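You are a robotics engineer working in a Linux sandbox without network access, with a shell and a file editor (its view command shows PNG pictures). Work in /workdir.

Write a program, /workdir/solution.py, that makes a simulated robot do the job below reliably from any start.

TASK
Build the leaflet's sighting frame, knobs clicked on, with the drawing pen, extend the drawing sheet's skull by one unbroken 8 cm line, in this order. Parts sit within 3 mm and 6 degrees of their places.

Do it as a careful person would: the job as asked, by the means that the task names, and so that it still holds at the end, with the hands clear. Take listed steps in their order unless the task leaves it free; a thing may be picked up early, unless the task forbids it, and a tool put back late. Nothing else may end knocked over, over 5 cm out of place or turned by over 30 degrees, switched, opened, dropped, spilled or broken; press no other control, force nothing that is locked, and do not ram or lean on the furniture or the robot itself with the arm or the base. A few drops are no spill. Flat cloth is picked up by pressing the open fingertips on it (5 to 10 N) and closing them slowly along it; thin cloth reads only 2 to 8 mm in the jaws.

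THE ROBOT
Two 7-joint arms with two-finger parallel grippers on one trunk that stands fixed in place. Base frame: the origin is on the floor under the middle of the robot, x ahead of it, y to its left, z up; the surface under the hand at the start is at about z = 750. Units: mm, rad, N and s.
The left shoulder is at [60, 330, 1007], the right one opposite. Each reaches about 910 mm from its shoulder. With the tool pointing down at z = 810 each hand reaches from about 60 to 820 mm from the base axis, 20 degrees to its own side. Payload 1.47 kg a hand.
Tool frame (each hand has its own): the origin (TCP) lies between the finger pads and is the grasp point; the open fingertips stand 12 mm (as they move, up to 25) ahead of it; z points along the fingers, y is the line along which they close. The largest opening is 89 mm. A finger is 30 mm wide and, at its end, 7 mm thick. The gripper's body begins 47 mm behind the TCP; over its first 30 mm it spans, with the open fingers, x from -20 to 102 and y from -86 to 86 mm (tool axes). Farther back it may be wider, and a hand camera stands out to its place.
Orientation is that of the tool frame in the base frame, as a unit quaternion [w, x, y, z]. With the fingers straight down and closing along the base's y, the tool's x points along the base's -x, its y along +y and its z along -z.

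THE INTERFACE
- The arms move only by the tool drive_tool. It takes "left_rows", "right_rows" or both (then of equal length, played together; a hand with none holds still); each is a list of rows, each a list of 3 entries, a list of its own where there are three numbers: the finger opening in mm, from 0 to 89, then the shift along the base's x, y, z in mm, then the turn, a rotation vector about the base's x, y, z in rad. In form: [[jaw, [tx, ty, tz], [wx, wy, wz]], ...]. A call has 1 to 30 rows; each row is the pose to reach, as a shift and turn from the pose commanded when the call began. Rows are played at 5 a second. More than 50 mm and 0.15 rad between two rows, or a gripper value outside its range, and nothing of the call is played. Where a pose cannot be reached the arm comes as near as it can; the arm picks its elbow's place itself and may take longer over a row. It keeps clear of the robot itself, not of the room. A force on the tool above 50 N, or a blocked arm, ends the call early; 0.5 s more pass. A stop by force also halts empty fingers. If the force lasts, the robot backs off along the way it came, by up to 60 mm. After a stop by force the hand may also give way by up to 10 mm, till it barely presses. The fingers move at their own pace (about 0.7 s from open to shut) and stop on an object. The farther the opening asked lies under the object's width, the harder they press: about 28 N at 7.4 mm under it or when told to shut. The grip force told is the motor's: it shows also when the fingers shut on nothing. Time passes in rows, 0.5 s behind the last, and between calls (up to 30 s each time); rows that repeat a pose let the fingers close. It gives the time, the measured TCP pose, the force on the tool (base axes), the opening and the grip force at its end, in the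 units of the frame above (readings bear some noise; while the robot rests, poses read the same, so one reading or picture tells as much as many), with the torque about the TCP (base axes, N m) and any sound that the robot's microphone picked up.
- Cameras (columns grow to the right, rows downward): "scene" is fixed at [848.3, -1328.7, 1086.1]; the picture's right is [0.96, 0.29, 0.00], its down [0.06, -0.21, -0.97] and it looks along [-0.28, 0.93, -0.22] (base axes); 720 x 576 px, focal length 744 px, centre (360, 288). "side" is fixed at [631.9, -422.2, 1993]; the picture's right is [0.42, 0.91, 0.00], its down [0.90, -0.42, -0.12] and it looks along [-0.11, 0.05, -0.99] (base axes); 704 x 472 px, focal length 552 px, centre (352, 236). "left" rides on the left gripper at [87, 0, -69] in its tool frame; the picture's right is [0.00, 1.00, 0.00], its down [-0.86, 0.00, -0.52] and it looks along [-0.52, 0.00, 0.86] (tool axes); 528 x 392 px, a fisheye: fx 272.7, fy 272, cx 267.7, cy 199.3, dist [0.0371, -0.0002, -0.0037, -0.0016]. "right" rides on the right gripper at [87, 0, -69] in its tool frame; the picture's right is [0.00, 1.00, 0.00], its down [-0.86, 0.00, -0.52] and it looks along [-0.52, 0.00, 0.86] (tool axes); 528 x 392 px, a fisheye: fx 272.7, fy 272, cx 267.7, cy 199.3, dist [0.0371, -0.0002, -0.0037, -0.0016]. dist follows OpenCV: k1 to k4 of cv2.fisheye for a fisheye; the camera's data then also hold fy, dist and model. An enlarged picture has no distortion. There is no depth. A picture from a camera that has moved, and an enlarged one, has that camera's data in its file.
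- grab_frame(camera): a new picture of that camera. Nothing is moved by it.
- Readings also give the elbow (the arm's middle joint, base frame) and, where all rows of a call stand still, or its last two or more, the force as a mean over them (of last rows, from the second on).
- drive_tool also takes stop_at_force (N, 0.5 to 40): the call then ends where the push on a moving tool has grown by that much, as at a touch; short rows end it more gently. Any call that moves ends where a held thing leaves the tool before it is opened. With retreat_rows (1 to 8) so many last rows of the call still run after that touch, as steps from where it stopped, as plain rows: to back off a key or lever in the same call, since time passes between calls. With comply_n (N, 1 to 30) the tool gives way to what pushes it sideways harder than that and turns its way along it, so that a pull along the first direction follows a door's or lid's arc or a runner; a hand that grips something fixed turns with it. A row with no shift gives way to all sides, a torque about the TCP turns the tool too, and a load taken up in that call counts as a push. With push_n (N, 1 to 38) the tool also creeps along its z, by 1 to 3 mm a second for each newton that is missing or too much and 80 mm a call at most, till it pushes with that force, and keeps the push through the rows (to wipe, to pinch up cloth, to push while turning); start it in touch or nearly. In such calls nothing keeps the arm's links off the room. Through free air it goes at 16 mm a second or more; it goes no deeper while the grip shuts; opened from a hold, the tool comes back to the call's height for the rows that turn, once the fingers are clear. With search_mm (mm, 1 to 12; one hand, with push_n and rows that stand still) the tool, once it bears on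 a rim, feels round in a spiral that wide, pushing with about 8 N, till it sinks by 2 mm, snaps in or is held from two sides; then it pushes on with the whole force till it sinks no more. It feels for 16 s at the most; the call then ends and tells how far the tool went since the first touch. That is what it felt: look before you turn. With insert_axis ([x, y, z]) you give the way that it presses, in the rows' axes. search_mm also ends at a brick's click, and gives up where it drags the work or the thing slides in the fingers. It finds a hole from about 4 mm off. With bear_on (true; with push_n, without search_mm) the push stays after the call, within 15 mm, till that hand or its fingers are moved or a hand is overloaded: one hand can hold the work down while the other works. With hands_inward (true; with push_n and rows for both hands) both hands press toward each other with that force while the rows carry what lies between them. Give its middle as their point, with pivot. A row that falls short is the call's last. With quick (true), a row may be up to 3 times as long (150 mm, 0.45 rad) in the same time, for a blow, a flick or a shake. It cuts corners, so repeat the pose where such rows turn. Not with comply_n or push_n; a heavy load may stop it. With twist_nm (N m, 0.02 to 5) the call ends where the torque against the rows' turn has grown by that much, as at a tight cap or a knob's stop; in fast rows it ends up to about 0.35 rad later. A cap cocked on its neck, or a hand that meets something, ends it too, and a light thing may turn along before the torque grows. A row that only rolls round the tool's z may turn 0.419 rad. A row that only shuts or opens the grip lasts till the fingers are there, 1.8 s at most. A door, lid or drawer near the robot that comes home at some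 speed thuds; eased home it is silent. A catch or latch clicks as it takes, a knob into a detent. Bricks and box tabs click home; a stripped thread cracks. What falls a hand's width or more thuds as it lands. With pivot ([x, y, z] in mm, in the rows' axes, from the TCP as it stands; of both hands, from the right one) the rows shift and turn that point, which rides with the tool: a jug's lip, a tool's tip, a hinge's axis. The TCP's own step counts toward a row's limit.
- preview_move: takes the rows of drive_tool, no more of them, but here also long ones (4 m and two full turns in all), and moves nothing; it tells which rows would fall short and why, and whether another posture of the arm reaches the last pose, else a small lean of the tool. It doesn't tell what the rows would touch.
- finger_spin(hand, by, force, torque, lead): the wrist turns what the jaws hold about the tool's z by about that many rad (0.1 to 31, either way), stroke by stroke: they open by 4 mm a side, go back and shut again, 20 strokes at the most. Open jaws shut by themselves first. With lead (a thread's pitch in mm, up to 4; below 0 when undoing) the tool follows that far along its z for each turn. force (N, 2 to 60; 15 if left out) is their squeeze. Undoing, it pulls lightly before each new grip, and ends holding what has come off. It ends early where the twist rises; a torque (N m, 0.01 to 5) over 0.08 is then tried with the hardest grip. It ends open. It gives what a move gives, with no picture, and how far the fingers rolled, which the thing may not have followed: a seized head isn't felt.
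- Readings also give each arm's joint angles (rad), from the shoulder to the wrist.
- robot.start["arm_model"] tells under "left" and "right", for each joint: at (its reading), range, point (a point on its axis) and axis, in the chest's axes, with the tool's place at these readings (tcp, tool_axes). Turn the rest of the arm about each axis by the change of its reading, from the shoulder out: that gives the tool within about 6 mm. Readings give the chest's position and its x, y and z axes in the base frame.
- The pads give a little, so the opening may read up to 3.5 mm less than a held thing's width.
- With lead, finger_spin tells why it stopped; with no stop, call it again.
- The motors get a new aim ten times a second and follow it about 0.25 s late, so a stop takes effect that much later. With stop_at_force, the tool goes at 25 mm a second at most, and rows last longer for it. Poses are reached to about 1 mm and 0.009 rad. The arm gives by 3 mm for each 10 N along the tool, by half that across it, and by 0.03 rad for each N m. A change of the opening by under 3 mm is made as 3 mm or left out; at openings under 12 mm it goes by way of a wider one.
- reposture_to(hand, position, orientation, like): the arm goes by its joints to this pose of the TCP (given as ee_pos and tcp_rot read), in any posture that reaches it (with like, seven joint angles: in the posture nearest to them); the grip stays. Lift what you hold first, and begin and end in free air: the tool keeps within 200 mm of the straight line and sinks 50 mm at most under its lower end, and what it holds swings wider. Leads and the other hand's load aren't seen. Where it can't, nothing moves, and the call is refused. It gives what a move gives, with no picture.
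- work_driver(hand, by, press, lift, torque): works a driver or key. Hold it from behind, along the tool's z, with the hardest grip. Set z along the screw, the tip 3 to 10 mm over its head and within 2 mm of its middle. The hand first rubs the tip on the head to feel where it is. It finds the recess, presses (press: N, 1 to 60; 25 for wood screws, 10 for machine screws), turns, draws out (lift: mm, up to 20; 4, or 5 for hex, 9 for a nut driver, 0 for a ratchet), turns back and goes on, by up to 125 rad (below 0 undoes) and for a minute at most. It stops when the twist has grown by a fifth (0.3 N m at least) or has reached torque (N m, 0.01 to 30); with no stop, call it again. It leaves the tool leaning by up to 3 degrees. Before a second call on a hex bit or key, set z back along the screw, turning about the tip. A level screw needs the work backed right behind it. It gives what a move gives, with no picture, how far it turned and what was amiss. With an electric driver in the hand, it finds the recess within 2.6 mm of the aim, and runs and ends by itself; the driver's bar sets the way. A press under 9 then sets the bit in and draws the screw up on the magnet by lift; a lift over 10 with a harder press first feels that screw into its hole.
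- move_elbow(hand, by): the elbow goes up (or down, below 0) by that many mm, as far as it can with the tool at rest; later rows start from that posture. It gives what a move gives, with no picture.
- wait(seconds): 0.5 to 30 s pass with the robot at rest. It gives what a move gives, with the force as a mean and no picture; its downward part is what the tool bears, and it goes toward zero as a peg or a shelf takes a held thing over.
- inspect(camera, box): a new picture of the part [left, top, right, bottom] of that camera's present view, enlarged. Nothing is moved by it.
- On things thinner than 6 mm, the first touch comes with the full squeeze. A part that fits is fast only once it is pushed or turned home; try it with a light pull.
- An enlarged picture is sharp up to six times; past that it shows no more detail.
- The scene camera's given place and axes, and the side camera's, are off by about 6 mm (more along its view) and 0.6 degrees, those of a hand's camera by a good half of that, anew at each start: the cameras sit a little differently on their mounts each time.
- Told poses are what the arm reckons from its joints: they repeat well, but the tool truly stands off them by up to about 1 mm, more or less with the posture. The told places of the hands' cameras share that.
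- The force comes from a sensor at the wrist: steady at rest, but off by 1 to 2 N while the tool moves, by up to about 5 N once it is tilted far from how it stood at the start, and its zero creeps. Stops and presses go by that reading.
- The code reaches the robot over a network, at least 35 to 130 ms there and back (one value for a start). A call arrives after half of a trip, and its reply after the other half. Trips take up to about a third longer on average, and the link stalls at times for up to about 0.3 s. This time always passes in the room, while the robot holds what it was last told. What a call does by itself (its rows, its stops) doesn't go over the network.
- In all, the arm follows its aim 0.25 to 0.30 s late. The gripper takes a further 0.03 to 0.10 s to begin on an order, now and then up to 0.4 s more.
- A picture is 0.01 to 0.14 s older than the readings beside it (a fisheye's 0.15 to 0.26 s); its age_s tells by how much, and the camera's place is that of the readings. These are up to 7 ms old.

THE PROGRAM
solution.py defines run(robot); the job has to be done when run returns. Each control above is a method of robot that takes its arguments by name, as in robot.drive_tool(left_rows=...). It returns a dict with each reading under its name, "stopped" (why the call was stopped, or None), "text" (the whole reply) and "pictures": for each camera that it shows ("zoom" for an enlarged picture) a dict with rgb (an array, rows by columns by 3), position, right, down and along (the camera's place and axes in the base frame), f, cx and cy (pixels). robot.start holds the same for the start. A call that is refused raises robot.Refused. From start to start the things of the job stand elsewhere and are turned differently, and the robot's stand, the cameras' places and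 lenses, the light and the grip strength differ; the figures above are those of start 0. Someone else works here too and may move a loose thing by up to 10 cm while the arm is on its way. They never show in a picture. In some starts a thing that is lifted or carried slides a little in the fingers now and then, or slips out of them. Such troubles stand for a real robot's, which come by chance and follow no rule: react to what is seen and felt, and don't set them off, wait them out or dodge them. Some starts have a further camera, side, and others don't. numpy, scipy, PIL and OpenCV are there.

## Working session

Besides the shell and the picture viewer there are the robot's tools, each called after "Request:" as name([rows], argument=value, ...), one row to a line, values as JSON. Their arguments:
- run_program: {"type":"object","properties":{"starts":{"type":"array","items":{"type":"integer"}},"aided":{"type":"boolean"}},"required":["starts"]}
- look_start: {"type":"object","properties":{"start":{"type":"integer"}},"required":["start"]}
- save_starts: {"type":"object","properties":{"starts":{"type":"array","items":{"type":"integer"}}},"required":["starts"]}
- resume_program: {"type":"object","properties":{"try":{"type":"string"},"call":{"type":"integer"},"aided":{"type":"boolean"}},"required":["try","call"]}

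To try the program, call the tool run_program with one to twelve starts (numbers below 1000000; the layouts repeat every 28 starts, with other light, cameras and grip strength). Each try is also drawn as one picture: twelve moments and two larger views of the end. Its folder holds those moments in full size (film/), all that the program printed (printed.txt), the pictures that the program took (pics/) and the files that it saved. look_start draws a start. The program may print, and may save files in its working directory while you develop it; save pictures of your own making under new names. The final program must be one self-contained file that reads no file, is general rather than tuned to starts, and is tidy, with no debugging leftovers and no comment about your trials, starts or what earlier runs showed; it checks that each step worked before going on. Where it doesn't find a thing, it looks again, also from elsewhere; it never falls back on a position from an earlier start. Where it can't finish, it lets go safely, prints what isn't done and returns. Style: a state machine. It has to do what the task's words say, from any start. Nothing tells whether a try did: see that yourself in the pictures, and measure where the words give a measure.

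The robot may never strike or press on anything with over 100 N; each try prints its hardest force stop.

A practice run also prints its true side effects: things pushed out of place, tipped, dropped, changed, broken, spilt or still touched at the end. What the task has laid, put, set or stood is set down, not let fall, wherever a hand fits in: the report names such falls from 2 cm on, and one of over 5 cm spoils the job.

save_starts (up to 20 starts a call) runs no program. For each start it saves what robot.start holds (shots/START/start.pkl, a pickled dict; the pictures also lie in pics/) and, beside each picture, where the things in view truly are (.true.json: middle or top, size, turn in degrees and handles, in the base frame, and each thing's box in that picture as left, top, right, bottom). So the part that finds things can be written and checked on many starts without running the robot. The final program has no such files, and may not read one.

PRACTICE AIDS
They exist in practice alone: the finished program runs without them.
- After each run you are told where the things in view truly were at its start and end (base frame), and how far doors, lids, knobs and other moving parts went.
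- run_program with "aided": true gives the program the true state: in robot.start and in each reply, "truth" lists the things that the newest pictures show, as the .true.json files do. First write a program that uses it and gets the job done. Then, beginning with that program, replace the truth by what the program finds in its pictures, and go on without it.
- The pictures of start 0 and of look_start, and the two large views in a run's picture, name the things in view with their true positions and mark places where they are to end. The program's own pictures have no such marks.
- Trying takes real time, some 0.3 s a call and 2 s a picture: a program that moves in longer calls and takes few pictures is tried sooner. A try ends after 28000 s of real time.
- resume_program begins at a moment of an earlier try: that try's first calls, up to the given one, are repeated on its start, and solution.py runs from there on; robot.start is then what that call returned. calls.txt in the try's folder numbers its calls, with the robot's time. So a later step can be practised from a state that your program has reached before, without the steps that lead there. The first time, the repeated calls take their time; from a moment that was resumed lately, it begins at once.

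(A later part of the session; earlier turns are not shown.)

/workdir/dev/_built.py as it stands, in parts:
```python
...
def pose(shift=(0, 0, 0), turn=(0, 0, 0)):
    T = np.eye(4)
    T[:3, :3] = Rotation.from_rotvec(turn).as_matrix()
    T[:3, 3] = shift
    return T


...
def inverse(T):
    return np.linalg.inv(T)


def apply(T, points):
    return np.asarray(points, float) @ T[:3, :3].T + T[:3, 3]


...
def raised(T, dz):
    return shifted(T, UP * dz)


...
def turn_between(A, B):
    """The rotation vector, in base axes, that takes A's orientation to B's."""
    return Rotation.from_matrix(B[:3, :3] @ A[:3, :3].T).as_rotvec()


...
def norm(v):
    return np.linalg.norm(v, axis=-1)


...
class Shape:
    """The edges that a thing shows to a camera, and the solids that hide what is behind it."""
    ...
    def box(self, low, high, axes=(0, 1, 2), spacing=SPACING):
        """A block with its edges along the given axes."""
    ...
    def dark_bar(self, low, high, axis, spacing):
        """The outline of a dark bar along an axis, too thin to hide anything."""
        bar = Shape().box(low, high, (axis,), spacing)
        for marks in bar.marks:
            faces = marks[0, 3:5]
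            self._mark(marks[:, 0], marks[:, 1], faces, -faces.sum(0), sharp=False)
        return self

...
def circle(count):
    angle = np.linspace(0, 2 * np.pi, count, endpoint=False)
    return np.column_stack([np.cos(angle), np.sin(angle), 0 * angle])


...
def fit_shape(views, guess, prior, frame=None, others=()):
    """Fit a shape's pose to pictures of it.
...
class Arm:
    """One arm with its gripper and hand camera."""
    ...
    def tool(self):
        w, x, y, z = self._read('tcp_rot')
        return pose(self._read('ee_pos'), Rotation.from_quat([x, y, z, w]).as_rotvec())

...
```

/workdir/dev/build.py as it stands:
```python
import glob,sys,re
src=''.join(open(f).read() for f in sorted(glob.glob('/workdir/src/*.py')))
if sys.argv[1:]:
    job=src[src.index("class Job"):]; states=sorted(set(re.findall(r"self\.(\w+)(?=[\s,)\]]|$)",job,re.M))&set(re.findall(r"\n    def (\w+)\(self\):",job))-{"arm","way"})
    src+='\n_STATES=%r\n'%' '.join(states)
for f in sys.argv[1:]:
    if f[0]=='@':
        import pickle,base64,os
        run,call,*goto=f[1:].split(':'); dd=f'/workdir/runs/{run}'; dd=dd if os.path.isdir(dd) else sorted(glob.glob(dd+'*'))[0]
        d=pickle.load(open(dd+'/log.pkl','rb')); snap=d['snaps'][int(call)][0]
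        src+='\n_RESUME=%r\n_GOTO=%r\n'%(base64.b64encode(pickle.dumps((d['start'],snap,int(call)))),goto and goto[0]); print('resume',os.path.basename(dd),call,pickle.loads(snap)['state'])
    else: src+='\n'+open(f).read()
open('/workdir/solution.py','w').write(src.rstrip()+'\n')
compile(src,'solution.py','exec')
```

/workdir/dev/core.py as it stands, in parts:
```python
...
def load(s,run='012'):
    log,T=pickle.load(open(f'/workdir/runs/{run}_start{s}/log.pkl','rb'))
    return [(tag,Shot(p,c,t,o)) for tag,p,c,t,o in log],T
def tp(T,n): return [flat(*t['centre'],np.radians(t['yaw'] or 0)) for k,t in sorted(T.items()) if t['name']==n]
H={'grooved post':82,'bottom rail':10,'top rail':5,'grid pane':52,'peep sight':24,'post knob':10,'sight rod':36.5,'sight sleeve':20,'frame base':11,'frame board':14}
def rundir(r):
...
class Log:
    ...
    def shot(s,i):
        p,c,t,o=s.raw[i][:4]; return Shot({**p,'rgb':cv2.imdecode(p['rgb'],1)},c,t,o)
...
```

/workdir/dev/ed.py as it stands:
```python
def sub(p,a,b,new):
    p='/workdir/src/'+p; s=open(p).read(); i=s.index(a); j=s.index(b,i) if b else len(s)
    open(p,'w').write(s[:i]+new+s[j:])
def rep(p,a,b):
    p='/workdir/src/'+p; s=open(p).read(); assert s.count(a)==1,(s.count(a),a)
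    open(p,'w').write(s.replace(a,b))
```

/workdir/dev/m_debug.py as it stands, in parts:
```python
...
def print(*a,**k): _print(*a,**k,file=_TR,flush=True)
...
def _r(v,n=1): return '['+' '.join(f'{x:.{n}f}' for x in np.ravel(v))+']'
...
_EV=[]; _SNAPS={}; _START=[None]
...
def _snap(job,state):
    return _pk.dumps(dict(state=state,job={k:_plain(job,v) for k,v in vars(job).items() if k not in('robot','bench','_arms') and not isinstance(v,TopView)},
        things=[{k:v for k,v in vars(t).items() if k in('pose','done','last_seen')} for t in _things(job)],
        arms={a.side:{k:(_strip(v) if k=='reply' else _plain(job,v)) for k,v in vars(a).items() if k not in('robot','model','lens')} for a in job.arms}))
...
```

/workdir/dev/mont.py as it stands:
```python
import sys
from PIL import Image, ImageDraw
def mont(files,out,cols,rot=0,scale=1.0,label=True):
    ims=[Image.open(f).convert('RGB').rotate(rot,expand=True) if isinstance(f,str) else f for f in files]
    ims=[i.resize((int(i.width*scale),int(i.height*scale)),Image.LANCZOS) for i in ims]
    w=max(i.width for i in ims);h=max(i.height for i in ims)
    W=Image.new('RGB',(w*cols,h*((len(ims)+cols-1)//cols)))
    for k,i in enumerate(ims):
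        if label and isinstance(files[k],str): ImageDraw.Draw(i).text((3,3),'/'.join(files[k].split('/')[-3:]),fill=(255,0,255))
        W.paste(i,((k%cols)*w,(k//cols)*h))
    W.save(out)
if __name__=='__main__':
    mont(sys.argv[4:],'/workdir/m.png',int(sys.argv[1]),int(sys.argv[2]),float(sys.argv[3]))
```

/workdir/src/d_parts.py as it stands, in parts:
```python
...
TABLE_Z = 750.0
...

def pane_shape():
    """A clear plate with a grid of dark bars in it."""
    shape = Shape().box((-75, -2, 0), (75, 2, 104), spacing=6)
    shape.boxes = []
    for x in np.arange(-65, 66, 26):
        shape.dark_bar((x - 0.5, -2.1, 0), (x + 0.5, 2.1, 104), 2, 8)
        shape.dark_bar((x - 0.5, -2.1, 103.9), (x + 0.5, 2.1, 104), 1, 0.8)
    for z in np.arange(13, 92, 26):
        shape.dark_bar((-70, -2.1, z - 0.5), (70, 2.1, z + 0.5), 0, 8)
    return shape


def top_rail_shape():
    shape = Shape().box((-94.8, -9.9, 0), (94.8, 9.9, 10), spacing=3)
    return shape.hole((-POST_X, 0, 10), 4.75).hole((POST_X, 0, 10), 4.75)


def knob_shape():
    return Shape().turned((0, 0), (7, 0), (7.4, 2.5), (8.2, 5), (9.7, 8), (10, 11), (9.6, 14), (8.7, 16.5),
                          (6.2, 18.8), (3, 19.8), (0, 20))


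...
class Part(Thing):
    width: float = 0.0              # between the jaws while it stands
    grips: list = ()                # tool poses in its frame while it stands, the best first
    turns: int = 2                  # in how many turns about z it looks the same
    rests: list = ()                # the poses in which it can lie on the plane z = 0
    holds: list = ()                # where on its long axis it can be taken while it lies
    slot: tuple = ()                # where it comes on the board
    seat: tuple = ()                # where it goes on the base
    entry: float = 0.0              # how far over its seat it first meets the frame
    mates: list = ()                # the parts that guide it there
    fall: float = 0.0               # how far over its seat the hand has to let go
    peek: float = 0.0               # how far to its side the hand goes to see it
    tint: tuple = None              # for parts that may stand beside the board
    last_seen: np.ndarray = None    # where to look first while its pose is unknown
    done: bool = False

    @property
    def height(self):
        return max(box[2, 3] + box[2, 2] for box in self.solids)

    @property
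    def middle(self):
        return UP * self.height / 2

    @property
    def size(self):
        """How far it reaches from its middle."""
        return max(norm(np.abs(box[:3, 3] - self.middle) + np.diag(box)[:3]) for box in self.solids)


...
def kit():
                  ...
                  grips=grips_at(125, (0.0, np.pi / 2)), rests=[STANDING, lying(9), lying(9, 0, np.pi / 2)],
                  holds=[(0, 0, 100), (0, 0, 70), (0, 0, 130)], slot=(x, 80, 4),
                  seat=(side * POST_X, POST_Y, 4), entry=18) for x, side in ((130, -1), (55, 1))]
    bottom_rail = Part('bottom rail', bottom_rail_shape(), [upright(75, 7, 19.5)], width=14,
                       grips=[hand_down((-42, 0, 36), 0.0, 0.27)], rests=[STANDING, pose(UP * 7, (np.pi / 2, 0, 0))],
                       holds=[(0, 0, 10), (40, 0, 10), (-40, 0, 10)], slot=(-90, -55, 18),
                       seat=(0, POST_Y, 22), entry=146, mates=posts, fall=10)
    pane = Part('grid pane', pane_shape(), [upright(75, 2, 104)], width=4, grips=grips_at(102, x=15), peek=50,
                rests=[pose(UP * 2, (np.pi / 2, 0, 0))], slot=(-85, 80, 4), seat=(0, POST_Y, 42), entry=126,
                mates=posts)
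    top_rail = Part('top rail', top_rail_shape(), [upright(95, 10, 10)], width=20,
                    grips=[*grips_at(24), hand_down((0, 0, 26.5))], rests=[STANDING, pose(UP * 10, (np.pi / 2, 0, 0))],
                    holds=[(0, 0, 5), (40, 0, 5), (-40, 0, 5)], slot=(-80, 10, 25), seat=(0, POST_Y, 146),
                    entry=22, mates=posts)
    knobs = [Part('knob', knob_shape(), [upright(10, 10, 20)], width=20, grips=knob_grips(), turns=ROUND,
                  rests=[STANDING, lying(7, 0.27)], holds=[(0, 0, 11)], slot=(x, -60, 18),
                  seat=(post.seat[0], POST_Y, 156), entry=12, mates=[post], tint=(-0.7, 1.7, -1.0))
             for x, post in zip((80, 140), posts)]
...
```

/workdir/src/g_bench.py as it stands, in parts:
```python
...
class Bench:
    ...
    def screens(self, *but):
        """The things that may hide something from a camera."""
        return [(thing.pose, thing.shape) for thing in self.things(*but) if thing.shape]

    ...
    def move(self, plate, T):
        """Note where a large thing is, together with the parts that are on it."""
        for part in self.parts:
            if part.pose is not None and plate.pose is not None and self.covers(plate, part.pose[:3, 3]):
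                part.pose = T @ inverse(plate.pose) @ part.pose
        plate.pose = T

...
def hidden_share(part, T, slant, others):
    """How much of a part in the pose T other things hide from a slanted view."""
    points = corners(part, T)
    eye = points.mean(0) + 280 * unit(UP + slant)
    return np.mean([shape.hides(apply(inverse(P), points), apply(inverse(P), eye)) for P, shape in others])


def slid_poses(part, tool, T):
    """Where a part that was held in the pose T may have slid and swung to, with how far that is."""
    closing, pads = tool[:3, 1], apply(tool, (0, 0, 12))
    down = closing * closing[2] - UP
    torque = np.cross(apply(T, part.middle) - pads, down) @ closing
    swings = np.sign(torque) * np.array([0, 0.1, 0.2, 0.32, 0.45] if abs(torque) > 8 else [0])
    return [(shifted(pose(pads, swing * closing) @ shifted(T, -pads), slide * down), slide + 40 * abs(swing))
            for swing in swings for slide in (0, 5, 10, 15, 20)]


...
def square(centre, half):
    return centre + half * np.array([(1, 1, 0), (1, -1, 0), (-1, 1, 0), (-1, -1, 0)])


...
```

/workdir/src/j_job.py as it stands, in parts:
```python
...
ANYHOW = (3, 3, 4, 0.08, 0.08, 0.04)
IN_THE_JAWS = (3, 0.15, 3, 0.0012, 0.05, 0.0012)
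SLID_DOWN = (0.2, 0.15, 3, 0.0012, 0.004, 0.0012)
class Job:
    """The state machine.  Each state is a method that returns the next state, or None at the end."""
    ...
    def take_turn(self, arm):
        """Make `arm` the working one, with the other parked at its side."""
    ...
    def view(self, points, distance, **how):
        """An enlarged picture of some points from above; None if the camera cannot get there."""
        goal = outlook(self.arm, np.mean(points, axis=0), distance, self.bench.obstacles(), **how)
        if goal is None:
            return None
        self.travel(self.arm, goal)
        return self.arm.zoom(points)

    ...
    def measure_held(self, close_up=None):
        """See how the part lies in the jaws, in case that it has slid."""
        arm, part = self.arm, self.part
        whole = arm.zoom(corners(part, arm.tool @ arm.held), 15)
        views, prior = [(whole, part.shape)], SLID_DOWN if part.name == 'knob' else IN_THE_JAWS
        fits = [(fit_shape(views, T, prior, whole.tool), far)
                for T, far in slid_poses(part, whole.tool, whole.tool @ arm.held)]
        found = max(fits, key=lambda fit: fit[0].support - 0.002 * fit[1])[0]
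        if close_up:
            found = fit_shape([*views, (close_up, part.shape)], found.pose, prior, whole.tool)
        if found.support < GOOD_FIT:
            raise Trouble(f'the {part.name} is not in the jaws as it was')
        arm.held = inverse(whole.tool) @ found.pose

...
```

View /workdir/m.png

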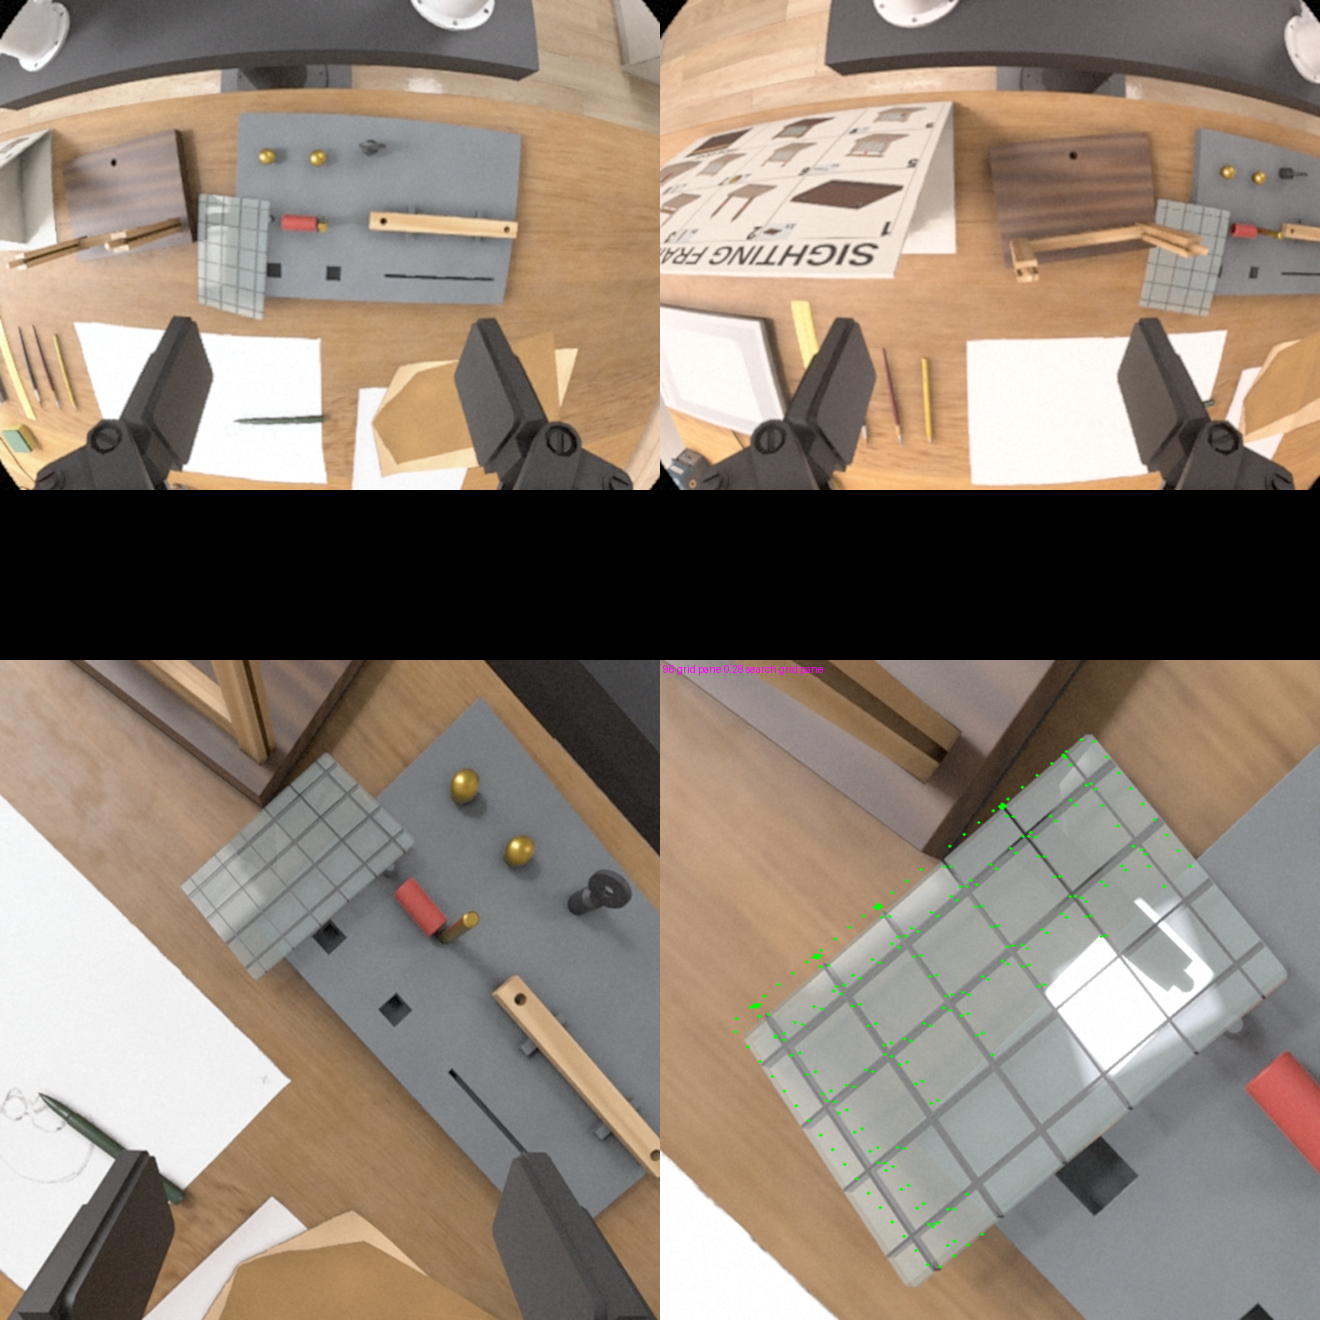

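```bash
cd /workdir; export OMP_NUM_THREADS=1 OPENBLAS_NUM_THREADS=1; cp -r src old/src_026
cat > /tmp/e1.py <<'EOF'
exec(open('/workdir/dev/ed.py').read())
sub('d_parts.py','def pane_shape','def top_rail_shape','''def pane_shape():
    """A clear plate with a grid of dark bars in it."""
    shape = Shape().box((-74.7, -2, 0), (74.7, 2, 104), spacing=6)
    shape.boxes = []
    for x in np.arange(-65, 66, 26):
        shape.dark_bar((x - 0.5, -2.1, 0), (x + 0.5, 2.1, 104), 2, 8)
        shape.dark_bar((x - 0.5, -2.1, 103.9), (x + 0.5, 2.1, 104), 1, 0.8)
    for z in np.arange(13, 92, 26):
        shape.dark_bar((-70, -2.1, z - 0.5), (70, 2.1, z + 0.5), 0, 8)
    return shape


def pane_top_shape():
    """What is clear to see of the pane edge on: its top, with the ends of the bars."""
    shape = Shape().box((-74.7, -2, 103.9), (74.7, 2, 104), axes=(0, 1), spacing=4)
    for x in np.arange(-65, 66, 26):
        shape.dark_bar((x - 0.5, -2.1, 103.9), (x + 0.5, 2.1, 104), 1, 0.6)
    return shape


''')
rep('d_parts.py','''    tint: tuple = None  ''','''    in_jaws: Shape = None           # what the holding hand sees of it, if less than its shape
    tint: tuple = None  ''')
rep('d_parts.py','''entry=126,
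                mates=posts)''','''entry=126,
                mates=posts, in_jaws=pane_top_shape())''')
rep('j_job.py','''        views, prior = [(whole, part.shape)], SLID_DOWN if part.name == 'knob' else IN_THE_JAWS
''','''        shape, prior = part.in_jaws or part.shape, SLID_DOWN if part.name == 'knob' else IN_THE_JAWS
        views = [(whole, shape)]
''')
rep('j_job.py','[*views, (close_up, part.shape)]','[*views, (close_up, shape)]')
EOF
python /tmp/e1.py; cat > /tmp/t1.py <<'EOF'
exec(open('/workdir/dev/core.py').read())
for r in ('026_start4','026_start3','026_start10','026_start12','026_start13','020_start1','020_start5','020_start7'):
    L=Log(r); ids=[i for i,f in enumerate(L.fits) if f['name']=='grid pane' and f['state'].startswith('align') and len(f['shots'])==2][:2]
    for i in ids:
        f=L.fits[i]; out=[]
        for shots in (f['shots'][:1],f['shots']):
            g=fit_shape([(L.shot(k),pane_top_shape()) for k in shots],f['guess'],IN_THE_JAWS,f['frame'])
            d=inverse(f['pose'])@g.pose; out.append(f"{g.support:.2f} {d[:3,3].round(1)} {(1000*turn_between(np.eye(4),d)).round()}")
        print(r,i,f"{f['support']:.2f}",out)
EOF
python /tmp/t1.py; python - <<'E'
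import pickle
d=pickle.load(open('/workdir/shots/1/start.pkl','rb')); print(d.keys())
import json,glob
t=json.load(open(sorted(glob.glob('/workdir/shots/1/pics/*side*.true.json')+glob.glob('/workdir/shots/1/pics/*scene*.true.json'))[0]))
t=t if isinstance(t,list) else list(t.values())[0]
print(t[:3] if isinstance(t,list) else t)
E
```

```text
026_start4 93 0.32 ['0.67 [0.3 0.  0.2] [ 1. -3.  1.]', '0.59 [0.5 0.1 0.3] [ 1. -5. -0.]']
026_start4 134 0.32 ['0.68 [0.1 0.  0.2] [ 1. -0.  1.]', '0.60 [0.4 0.2 0.3] [ 1. -3. -1.]']
026_start3 148 0.39 ['0.72 [2.7 0.1 0.1] [ -0. -24.  -1.]', '0.69 [3.5 0.  0.3] [ -0. -32.   0.]']
026_start3 189 0.43 ['0.75 [0.6 0.2 0.1] [ 0. -5. -0.]', '0.70 [1.4 0.1 0.2] [  0. -13.   0.]']
026_start10 93 0.51 ['0.64 [0.3 0.1 0.2] [ 0. -2. -0.]', '0.60 [ 0.9 -0.   0.2] [  0. -10.   0.]']
026_start12 93 0.41 ['0.72 [0.4 0.  0.1] [ 0. -3.  0.]', '0.66 [1.  0.  0.2] [  0. -11.   0.]']
026_start13 93 0.59 ['0.75 [ 0.3 -0.   0.1] [-0. -2. -0.]', '0.70 [ 0.5 -0.   0.2] [-0. -5.  0.]']
020_start1 28 0.53 ['0.73 [-2.1  1.1 -0.2] [10. 19.  2.]', '0.71 [-3.5  1.1 -0.4] [10. 33.  2.]']
020_start5 28 0.52 ['0.71 [ 3.8 -0.7  0.6] [ -7. -35.   1.]', '0.70 [ 6.6 -0.7  1.1] [ -7. -62.   2.]']
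020_start7 28 0.53 ['0.64 [ 3.5 -2.4  0.5] [-22. -32.   2.]', '0.65 [ 5.4 -2.4  0.7] [-22. -50.   2.]']
dict_keys(['stopped', 'text', 'time_s', 'left_ee_pos', 'left_tcp_rot', 'left_contact_force', 'left_ft_torque', 'left_gripper_width', 'left_gripper_force', 'left_joint angles', 'left_elbow', 'right_ee_pos', 'right_tcp_rot', 'right_contact_force', 'right_ft_torque', 'right_gripper_width', 'right_gripper_force', 'right_joint angles', 'right_elbow', 'chest position', 'chest axes', 'pictures', 'arm_model'])
0.0
```

```bash
cd /workdir; export OMP_NUM_THREADS=1 OPENBLAS_NUM_THREADS=1; cat > /tmp/t1.py <<'EOF'
exec(open('/workdir/dev/core.py').read())
for r in ('026_start4','026_start3','026_start10','026_start12','026_start13'):
    L=Log(r); i=[i for i,f in enumerate(L.fits) if f['name']=='grid pane' and f['state'].startswith('align') and len(f['shots'])==2][0]
    i0=[i for i,f in enumerate(L.fits) if f['name']=='grid pane' and f['state'].startswith('align')][0]
    f=L.fits[i]; G=L.fits[i0]['guess']; out=[]
    def rel(T):
        d=inverse(G)@T; return f"{apply(d,(0,0,104)).round(1)-(0,0,104)} {(1000*turn_between(np.eye(4),d)).round()}"
    print(r,'old',rel(f['pose']))
    for start in (G,f['pose']):
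      for shots in (f['shots'][:1],f['shots']):
        g=fit_shape([(L.shot(k),pane_top_shape()) for k in shots],start,IN_THE_JAWS,f['frame'])
        print('    ',f"{g.support:.2f}",rel(g.pose))
EOF
python /tmp/t1.py; python - <<'E'
import json,glob
f=sorted(glob.glob('/workdir/shots/1/pics/*.true.json'))[0]
t=json.load(open(f)); print(f,type(t), {k:(v if not isinstance(v,list) else v[:2]) for k,v in t.items()})
E
```

```text
026_start4 old [ 0.7 -0.3  0.4] [-1.  6. -0.]
     0.66 [ 0.8 -0.3  0.6] [0. 3. 1.]
     0.60 [ 0.7 -0.1  0.7] [ 0. -2. -0.]
     0.66 [ 0.8 -0.4  0.6] [-1.  3.  0.]
     0.59 [ 0.7 -0.3  0.7] [-1.  1. -1.]
026_start3 old [-0.4 -0.   0.4] [0. 8. 0.]
     0.72 [-0.2  0.1  0.4] [ -0. -15.  -0.]
     0.69 [-0.2  0.   0.6] [ -0. -24.   0.]
     0.72 [-0.2  0.1  0.4] [  0. -15.  -0.]
     0.69 [-0.2  0.   0.6] [  0. -24.   1.]
026_start10 old [-0.4  0.1 -0.1] [-1. -3. -0.]
     0.64 [-0.3  0.1  0.1] [-0. -5. -0.]
     0.60 [-0.5  0.1  0.1] [ -0. -13.  -0.]
     0.64 [-0.3  0.1  0. ] [-1. -5. -1.]
     0.60 [-0.5  0.1  0.1] [ -1. -13.  -0.]
026_start12 old [-0.7  0.   0.5] [-0.  5. -0.]
     0.72 [-0.6  0.1  0.6] [-0.  2. -0.]
     0.66 [-0.8  0.   0.7] [-0. -6. -0.]
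     0.72 [-0.6  0.   0.6] [-0.  2. -0.]
     0.66 [-0.8  0.   0.7] [-0. -6. -0.]
026_start13 old [0.8 0.  0. ] [ 0. -0. -0.]
     0.75 [0.9 0.1 0.1] [-0. -1. -0.]
     0.70 [0.8 0.1 0.3] [-0. -8. -0.]
     0.75 [0.9 0.1 0.1] [ 0. -3. -1.]
     0.70 [0.8 0.  0.2] [ 0. -5. -0.]
/workdir/shots/1/pics/000_left.true.json <class 'dict'> {'time_s': 0.0, 'things': [{'name': 'frame base', 'centre': [399.0, -132.0, 761.0], 'size': [200.0, 150.0, 22.0], 'yaw': -180.0, 'tilt': 0, 'foot_top_z': [750.0, 772.0], 'box': [5, 56, 117, 180]}, {'name': 'grooved post', 'centre': [479.0, 118.0, 836.0], 'size': [18.0, 18.0, 164.0], 'yaw': -92.0, 'tilt': 0, 'foot_top_z': [754.0, 918.0], 'box': [153, 155, 193, 214]}]}
```

```bash
cd /workdir; export OMP_NUM_THREADS=1 OPENBLAS_NUM_THREADS=1; cat > /tmp/t1.py <<'EOF'
exec(open('/workdir/dev/core.py').read())
def mk(hx,zt,zb,hy):
    shape = Shape().box((-hx, -hy, zt-.1), (hx, hy, zt), axes=(0, 1), spacing=4)
    for x in np.arange(-65, 66, 26):
        shape.dark_bar((x - 0.5, -2.1, zb-.1), (x + 0.5, 2.1, zb), 1, 0.6)
    return shape
D=[]
for r in ('026_start4','026_start3','026_start10','026_start12','026_start13'):
    L=Log(r); i=[i for i,f in enumerate(L.fits) if f['name']=='grid pane' and f['state'].startswith('align') and len(f['shots'])==2][0]
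    i0=[i for i,f in enumerate(L.fits) if f['name']=='grid pane' and f['state'].startswith('align')][0]
    f=L.fits[i]; D.append(([L.shot(k) for k in f['shots']],L.fits[i0]['guess'],f['frame']))
for args in ((74.7,104,104,2),(74.5,103,104,2),(74.7,103,104,2),(75,103,104,2),(75,103,103.5,2),(75,102.5,104,2),(74.5,104,104,2)):
    sh=mk(*args); print(args)
    for n in (1,2):
        R=[]
        for S,G,F in D:
            g=fit_shape([(s,sh) for s in S[:n]],G,IN_THE_JAWS,F); d=inverse(G)@g.pose
            R.append((g.support,apply(d,(0,0,104))[2]-104,1000*turn_between(np.eye(4),d)[1]))
        R=np.array(R); print('   ',n,R[:,0].round(2),R[:,1].round(1),R[:,2].round())
EOF
python /tmp/t1.py
```

```text
(74.7, 104, 104, 2)
    1 [0.66 0.72 0.64 0.72 0.75] [0.6 0.4 0.1 0.6 0.1] [  3. -15.  -5.   2.  -1.]
    2 [0.6  0.69 0.6  0.66 0.7 ] [0.7 0.6 0.1 0.7 0.3] [ -2. -24. -13.  -6.  -8.]
(74.5, 103, 104, 2)
    1 [0.67 0.72 0.65 0.71 0.74] [ 0.3  0.2 -0.2  0.4 -0.1] [ 4.  1. -3.  5. -3.]
    2 [0.59 0.69 0.62 0.66 0.68] [ 0.4  0.2 -0.1  0.5  0. ] [ 6.  2. -3.  7. -1.]
(74.7, 103, 104, 2)
    1 [0.67 0.71 0.65 0.72 0.74] [ 0.3  0.1 -0.2  0.4 -0. ] [ 4. -0. -3.  5. -1.]
    2 [0.59 0.68 0.61 0.67 0.69] [ 0.4  0.  -0.1  0.5  0. ] [13. -3. -2. 12. -0.]
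(75, 103, 104, 2)
    1 [0.67 0.71 0.65 0.72 0.75] [ 0.3  0.2 -0.2  0.4 -0.1] [ 3.  1. -4.  3. -2.]
    2 [0.6  0.68 0.62 0.67 0.7 ] [ 0.4  0.2 -0.1  0.5 -0. ] [ 0.  1. -7. -1. -3.]
(75, 103, 103.5, 2)
    1 [0.67 0.7  0.65 0.72 0.74] [0.8 0.7 0.2 0.8 0.4] [ 3.  2. -4.  2. -2.]
    2 [0.6  0.67 0.6  0.66 0.69] [0.9 0.8 0.4 1.  0.5] [ 6. 10. -2.  4. -2.]
(75, 102.5, 104, 2)
    1 [0.67 0.72 0.65 0.73 0.75] [ 0.3  0.2 -0.2  0.4 -0. ] [ 4.  1. -3.  4. -1.]
    2 [0.6  0.69 0.62 0.68 0.7 ] [ 0.4  0.2 -0.1  0.5  0.1] [9. 1. 0. 7. 1.]
(74.5, 104, 104, 2)
    1 [0.66 0.72 0.64 0.72 0.74] [0.6 0.4 0.1 0.6 0.2] [ 4. -8. -3.  4. -1.]
    2 [0.59 0.68 0.61 0.68 0.7 ] [0.7 0.4 0.2 0.7 0.2] [11. -3. -1.  5.  7.]
```

```bash
cd /workdir; export OMP_NUM_THREADS=1 OPENBLAS_NUM_THREADS=1
cat > /tmp/e1.py <<'EOF'
exec(open('/workdir/dev/ed.py').read())
rep('d_parts.py','Shape().box((-74.7, -2, 103.9), (74.7, 2, 104), axes=(0, 1), spacing=4)','Shape().box((-74.6, -2, 102.9), (74.6, 2, 103), axes=(0, 1), spacing=4)')
rep('j_job.py','IN_THE_JAWS = (3, 0.15, 3, 0.0012, 0.05, 0.0012)','IN_THE_JAWS = (1.5, 0.15, 3, 0.0012, 0.02, 0.0012)')
rep('g_bench.py','[0, 0.1, 0.2, 0.32, 0.45]','[0, 0.06, 0.12, 0.2, 0.28, 0.36, 0.45]')
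EOF
python /tmp/e1.py
cat > dev/h_drop.py <<'EOF'

# ======== dev only: drops put in by hand, to exercise the recovery
_DROP=[None]; _RNG=[None]; _WANT=[lambda job: False]
_follow0=Arm.follow
def _follow(self,poses,**options):
    if _DROP[0] is None or not self.part or options: return _follow0(self,poses,**options)
    if _DROP[0]>=len(poses):
        _DROP[0]-=len(poses); return _follow0(self,poses,**options)
    k,_DROP[0]=_DROP[0],None
    rows=[[0.0 if i<k else float(max(12.5,self.opening+5)),(T[:3,3]-self.aim[:3,3]).tolist(),turn_between(self.aim,T).tolist()] for i,T in enumerate(poses[:k+3])]
    self.reply=self.robot.drive_tool(**{self.side+'_rows':rows}); self.aim=self.tool
    self.reply=self.robot.drive_tool(**{self.side+'_rows':[[rows[-1][0],[0,0,0],[0,0,0]]]*3})
    print('  ** DROPPED',self.part.name,_r(self.tool[:3,3])); _EV.append('drop')
    return _follow0(self,[self.aim]*2)
Arm.follow=_follow
_travel0=Job.travel
def _travel(self,arm,goal):
    if arm.part and _WANT[0](self):
        _DROP[0]=int(_RNG[0].uniform(0,1)*(norm((goal-arm.aim)[:3,3])/32+4))
    return _travel0(self,arm,goal)
Job.travel=_travel
def _seed(job):
    _RNG[0]=np.random.default_rng(int(job.robot.start['pictures']['left']['f']*1000)%100000+globals().get('_SALT',0))
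EOF
cat > dev/h_data.py <<'EOF'

_REC=[]
def _hook(job):
    _seed(job); k0=_RNG[0].choice([0,0,2,2,3,3,4,5,5,7]); print('k0',k0)
    _WANT[0]=lambda job: job.bench.parts.index(job.part)>=k0 and job._st.startswith(('carry','read_sk'))
    rec0=Job.recover
    def recover(self):
        arm,part,bench=self.arm,self.part,self.bench
        _DROP[0]=None
        if part is None: return rec0(self)
        dropped=arm.part and arm.opening<1.5
        if arm.part and not dropped: return rec0(self)
        rec0(self); part.pose=None
        if dropped:
            old={k for k in _TRUTH}; n0=_N[0]; ids={}
            _SNAPS.setdefault(_N[0],[]).append(_snap(self,'survey'))
            try:
                near=np.r_[part.last_seen[:2],TABLE_Z]
                self.take_turn(min(self.arms,key=lambda a: norm(near-a.shoulder)-100*(a is self.arm)))
                a=self.view(square(near,150),340); ids['A']=a and a._id
                others=bench.screens()
                sl=min(circle(8)*0.5,key=lambda s: hidden_share(part,pose(near),s,others)+0.001*norm(near+300*s-self.arm.shoulder)/10)
                b=self.view(square(near,150),340,slant=sl); ids['B']=b and b._id
                nm={'post':'grooved post','knob':'post knob'}.get(part.name,part.name)
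                new=[t for k,(n,t) in _TRUTH.items() if k[0]==nm and n>n0 and all(norm(np.subtract(k[1],o[1]))>3 for o in old if o[0]==nm)]
                t=new[-1] if new else None
                print('  ** TRUTH',t and {k:v for k,v in t.items() if k!='box'})
                if t:
                    c=np.array(t['centre']); pts=square(c,part.size+12)
                    for tag,s in (('C',(0,0,0)),('D',sl)):
                        v=self.view(pts,260,slant=s); ids[tag]=v and v._id
                _REC.append(dict(part=bench.parts.index(part),near=near,ids=ids,truth=t,snap=n0,all=[t for n,t in _TRUTH.values() if n>n0]))
                _pk.dump(_REC,open('rec.pkl','wb'))
            except Trouble as e: print('  !! data',e)
        part.done=True
        return self.choose
    Job.recover=recover
    def search(self):
        self.part.done=True; return self.choose
    Job.search=search
    align0=Job.align
    def align(self):
        if self.bench.parts.index(self.part)>=k0:
            _DROP[0]=0; self.arm.move(raised(self.arm.aim,5))
        return align0(self)
    Job.align=align
EOF
python dev/build.py dev/m_debug.py dev/h_drop.py dev/h_data.py
```

```text
(no output)
```

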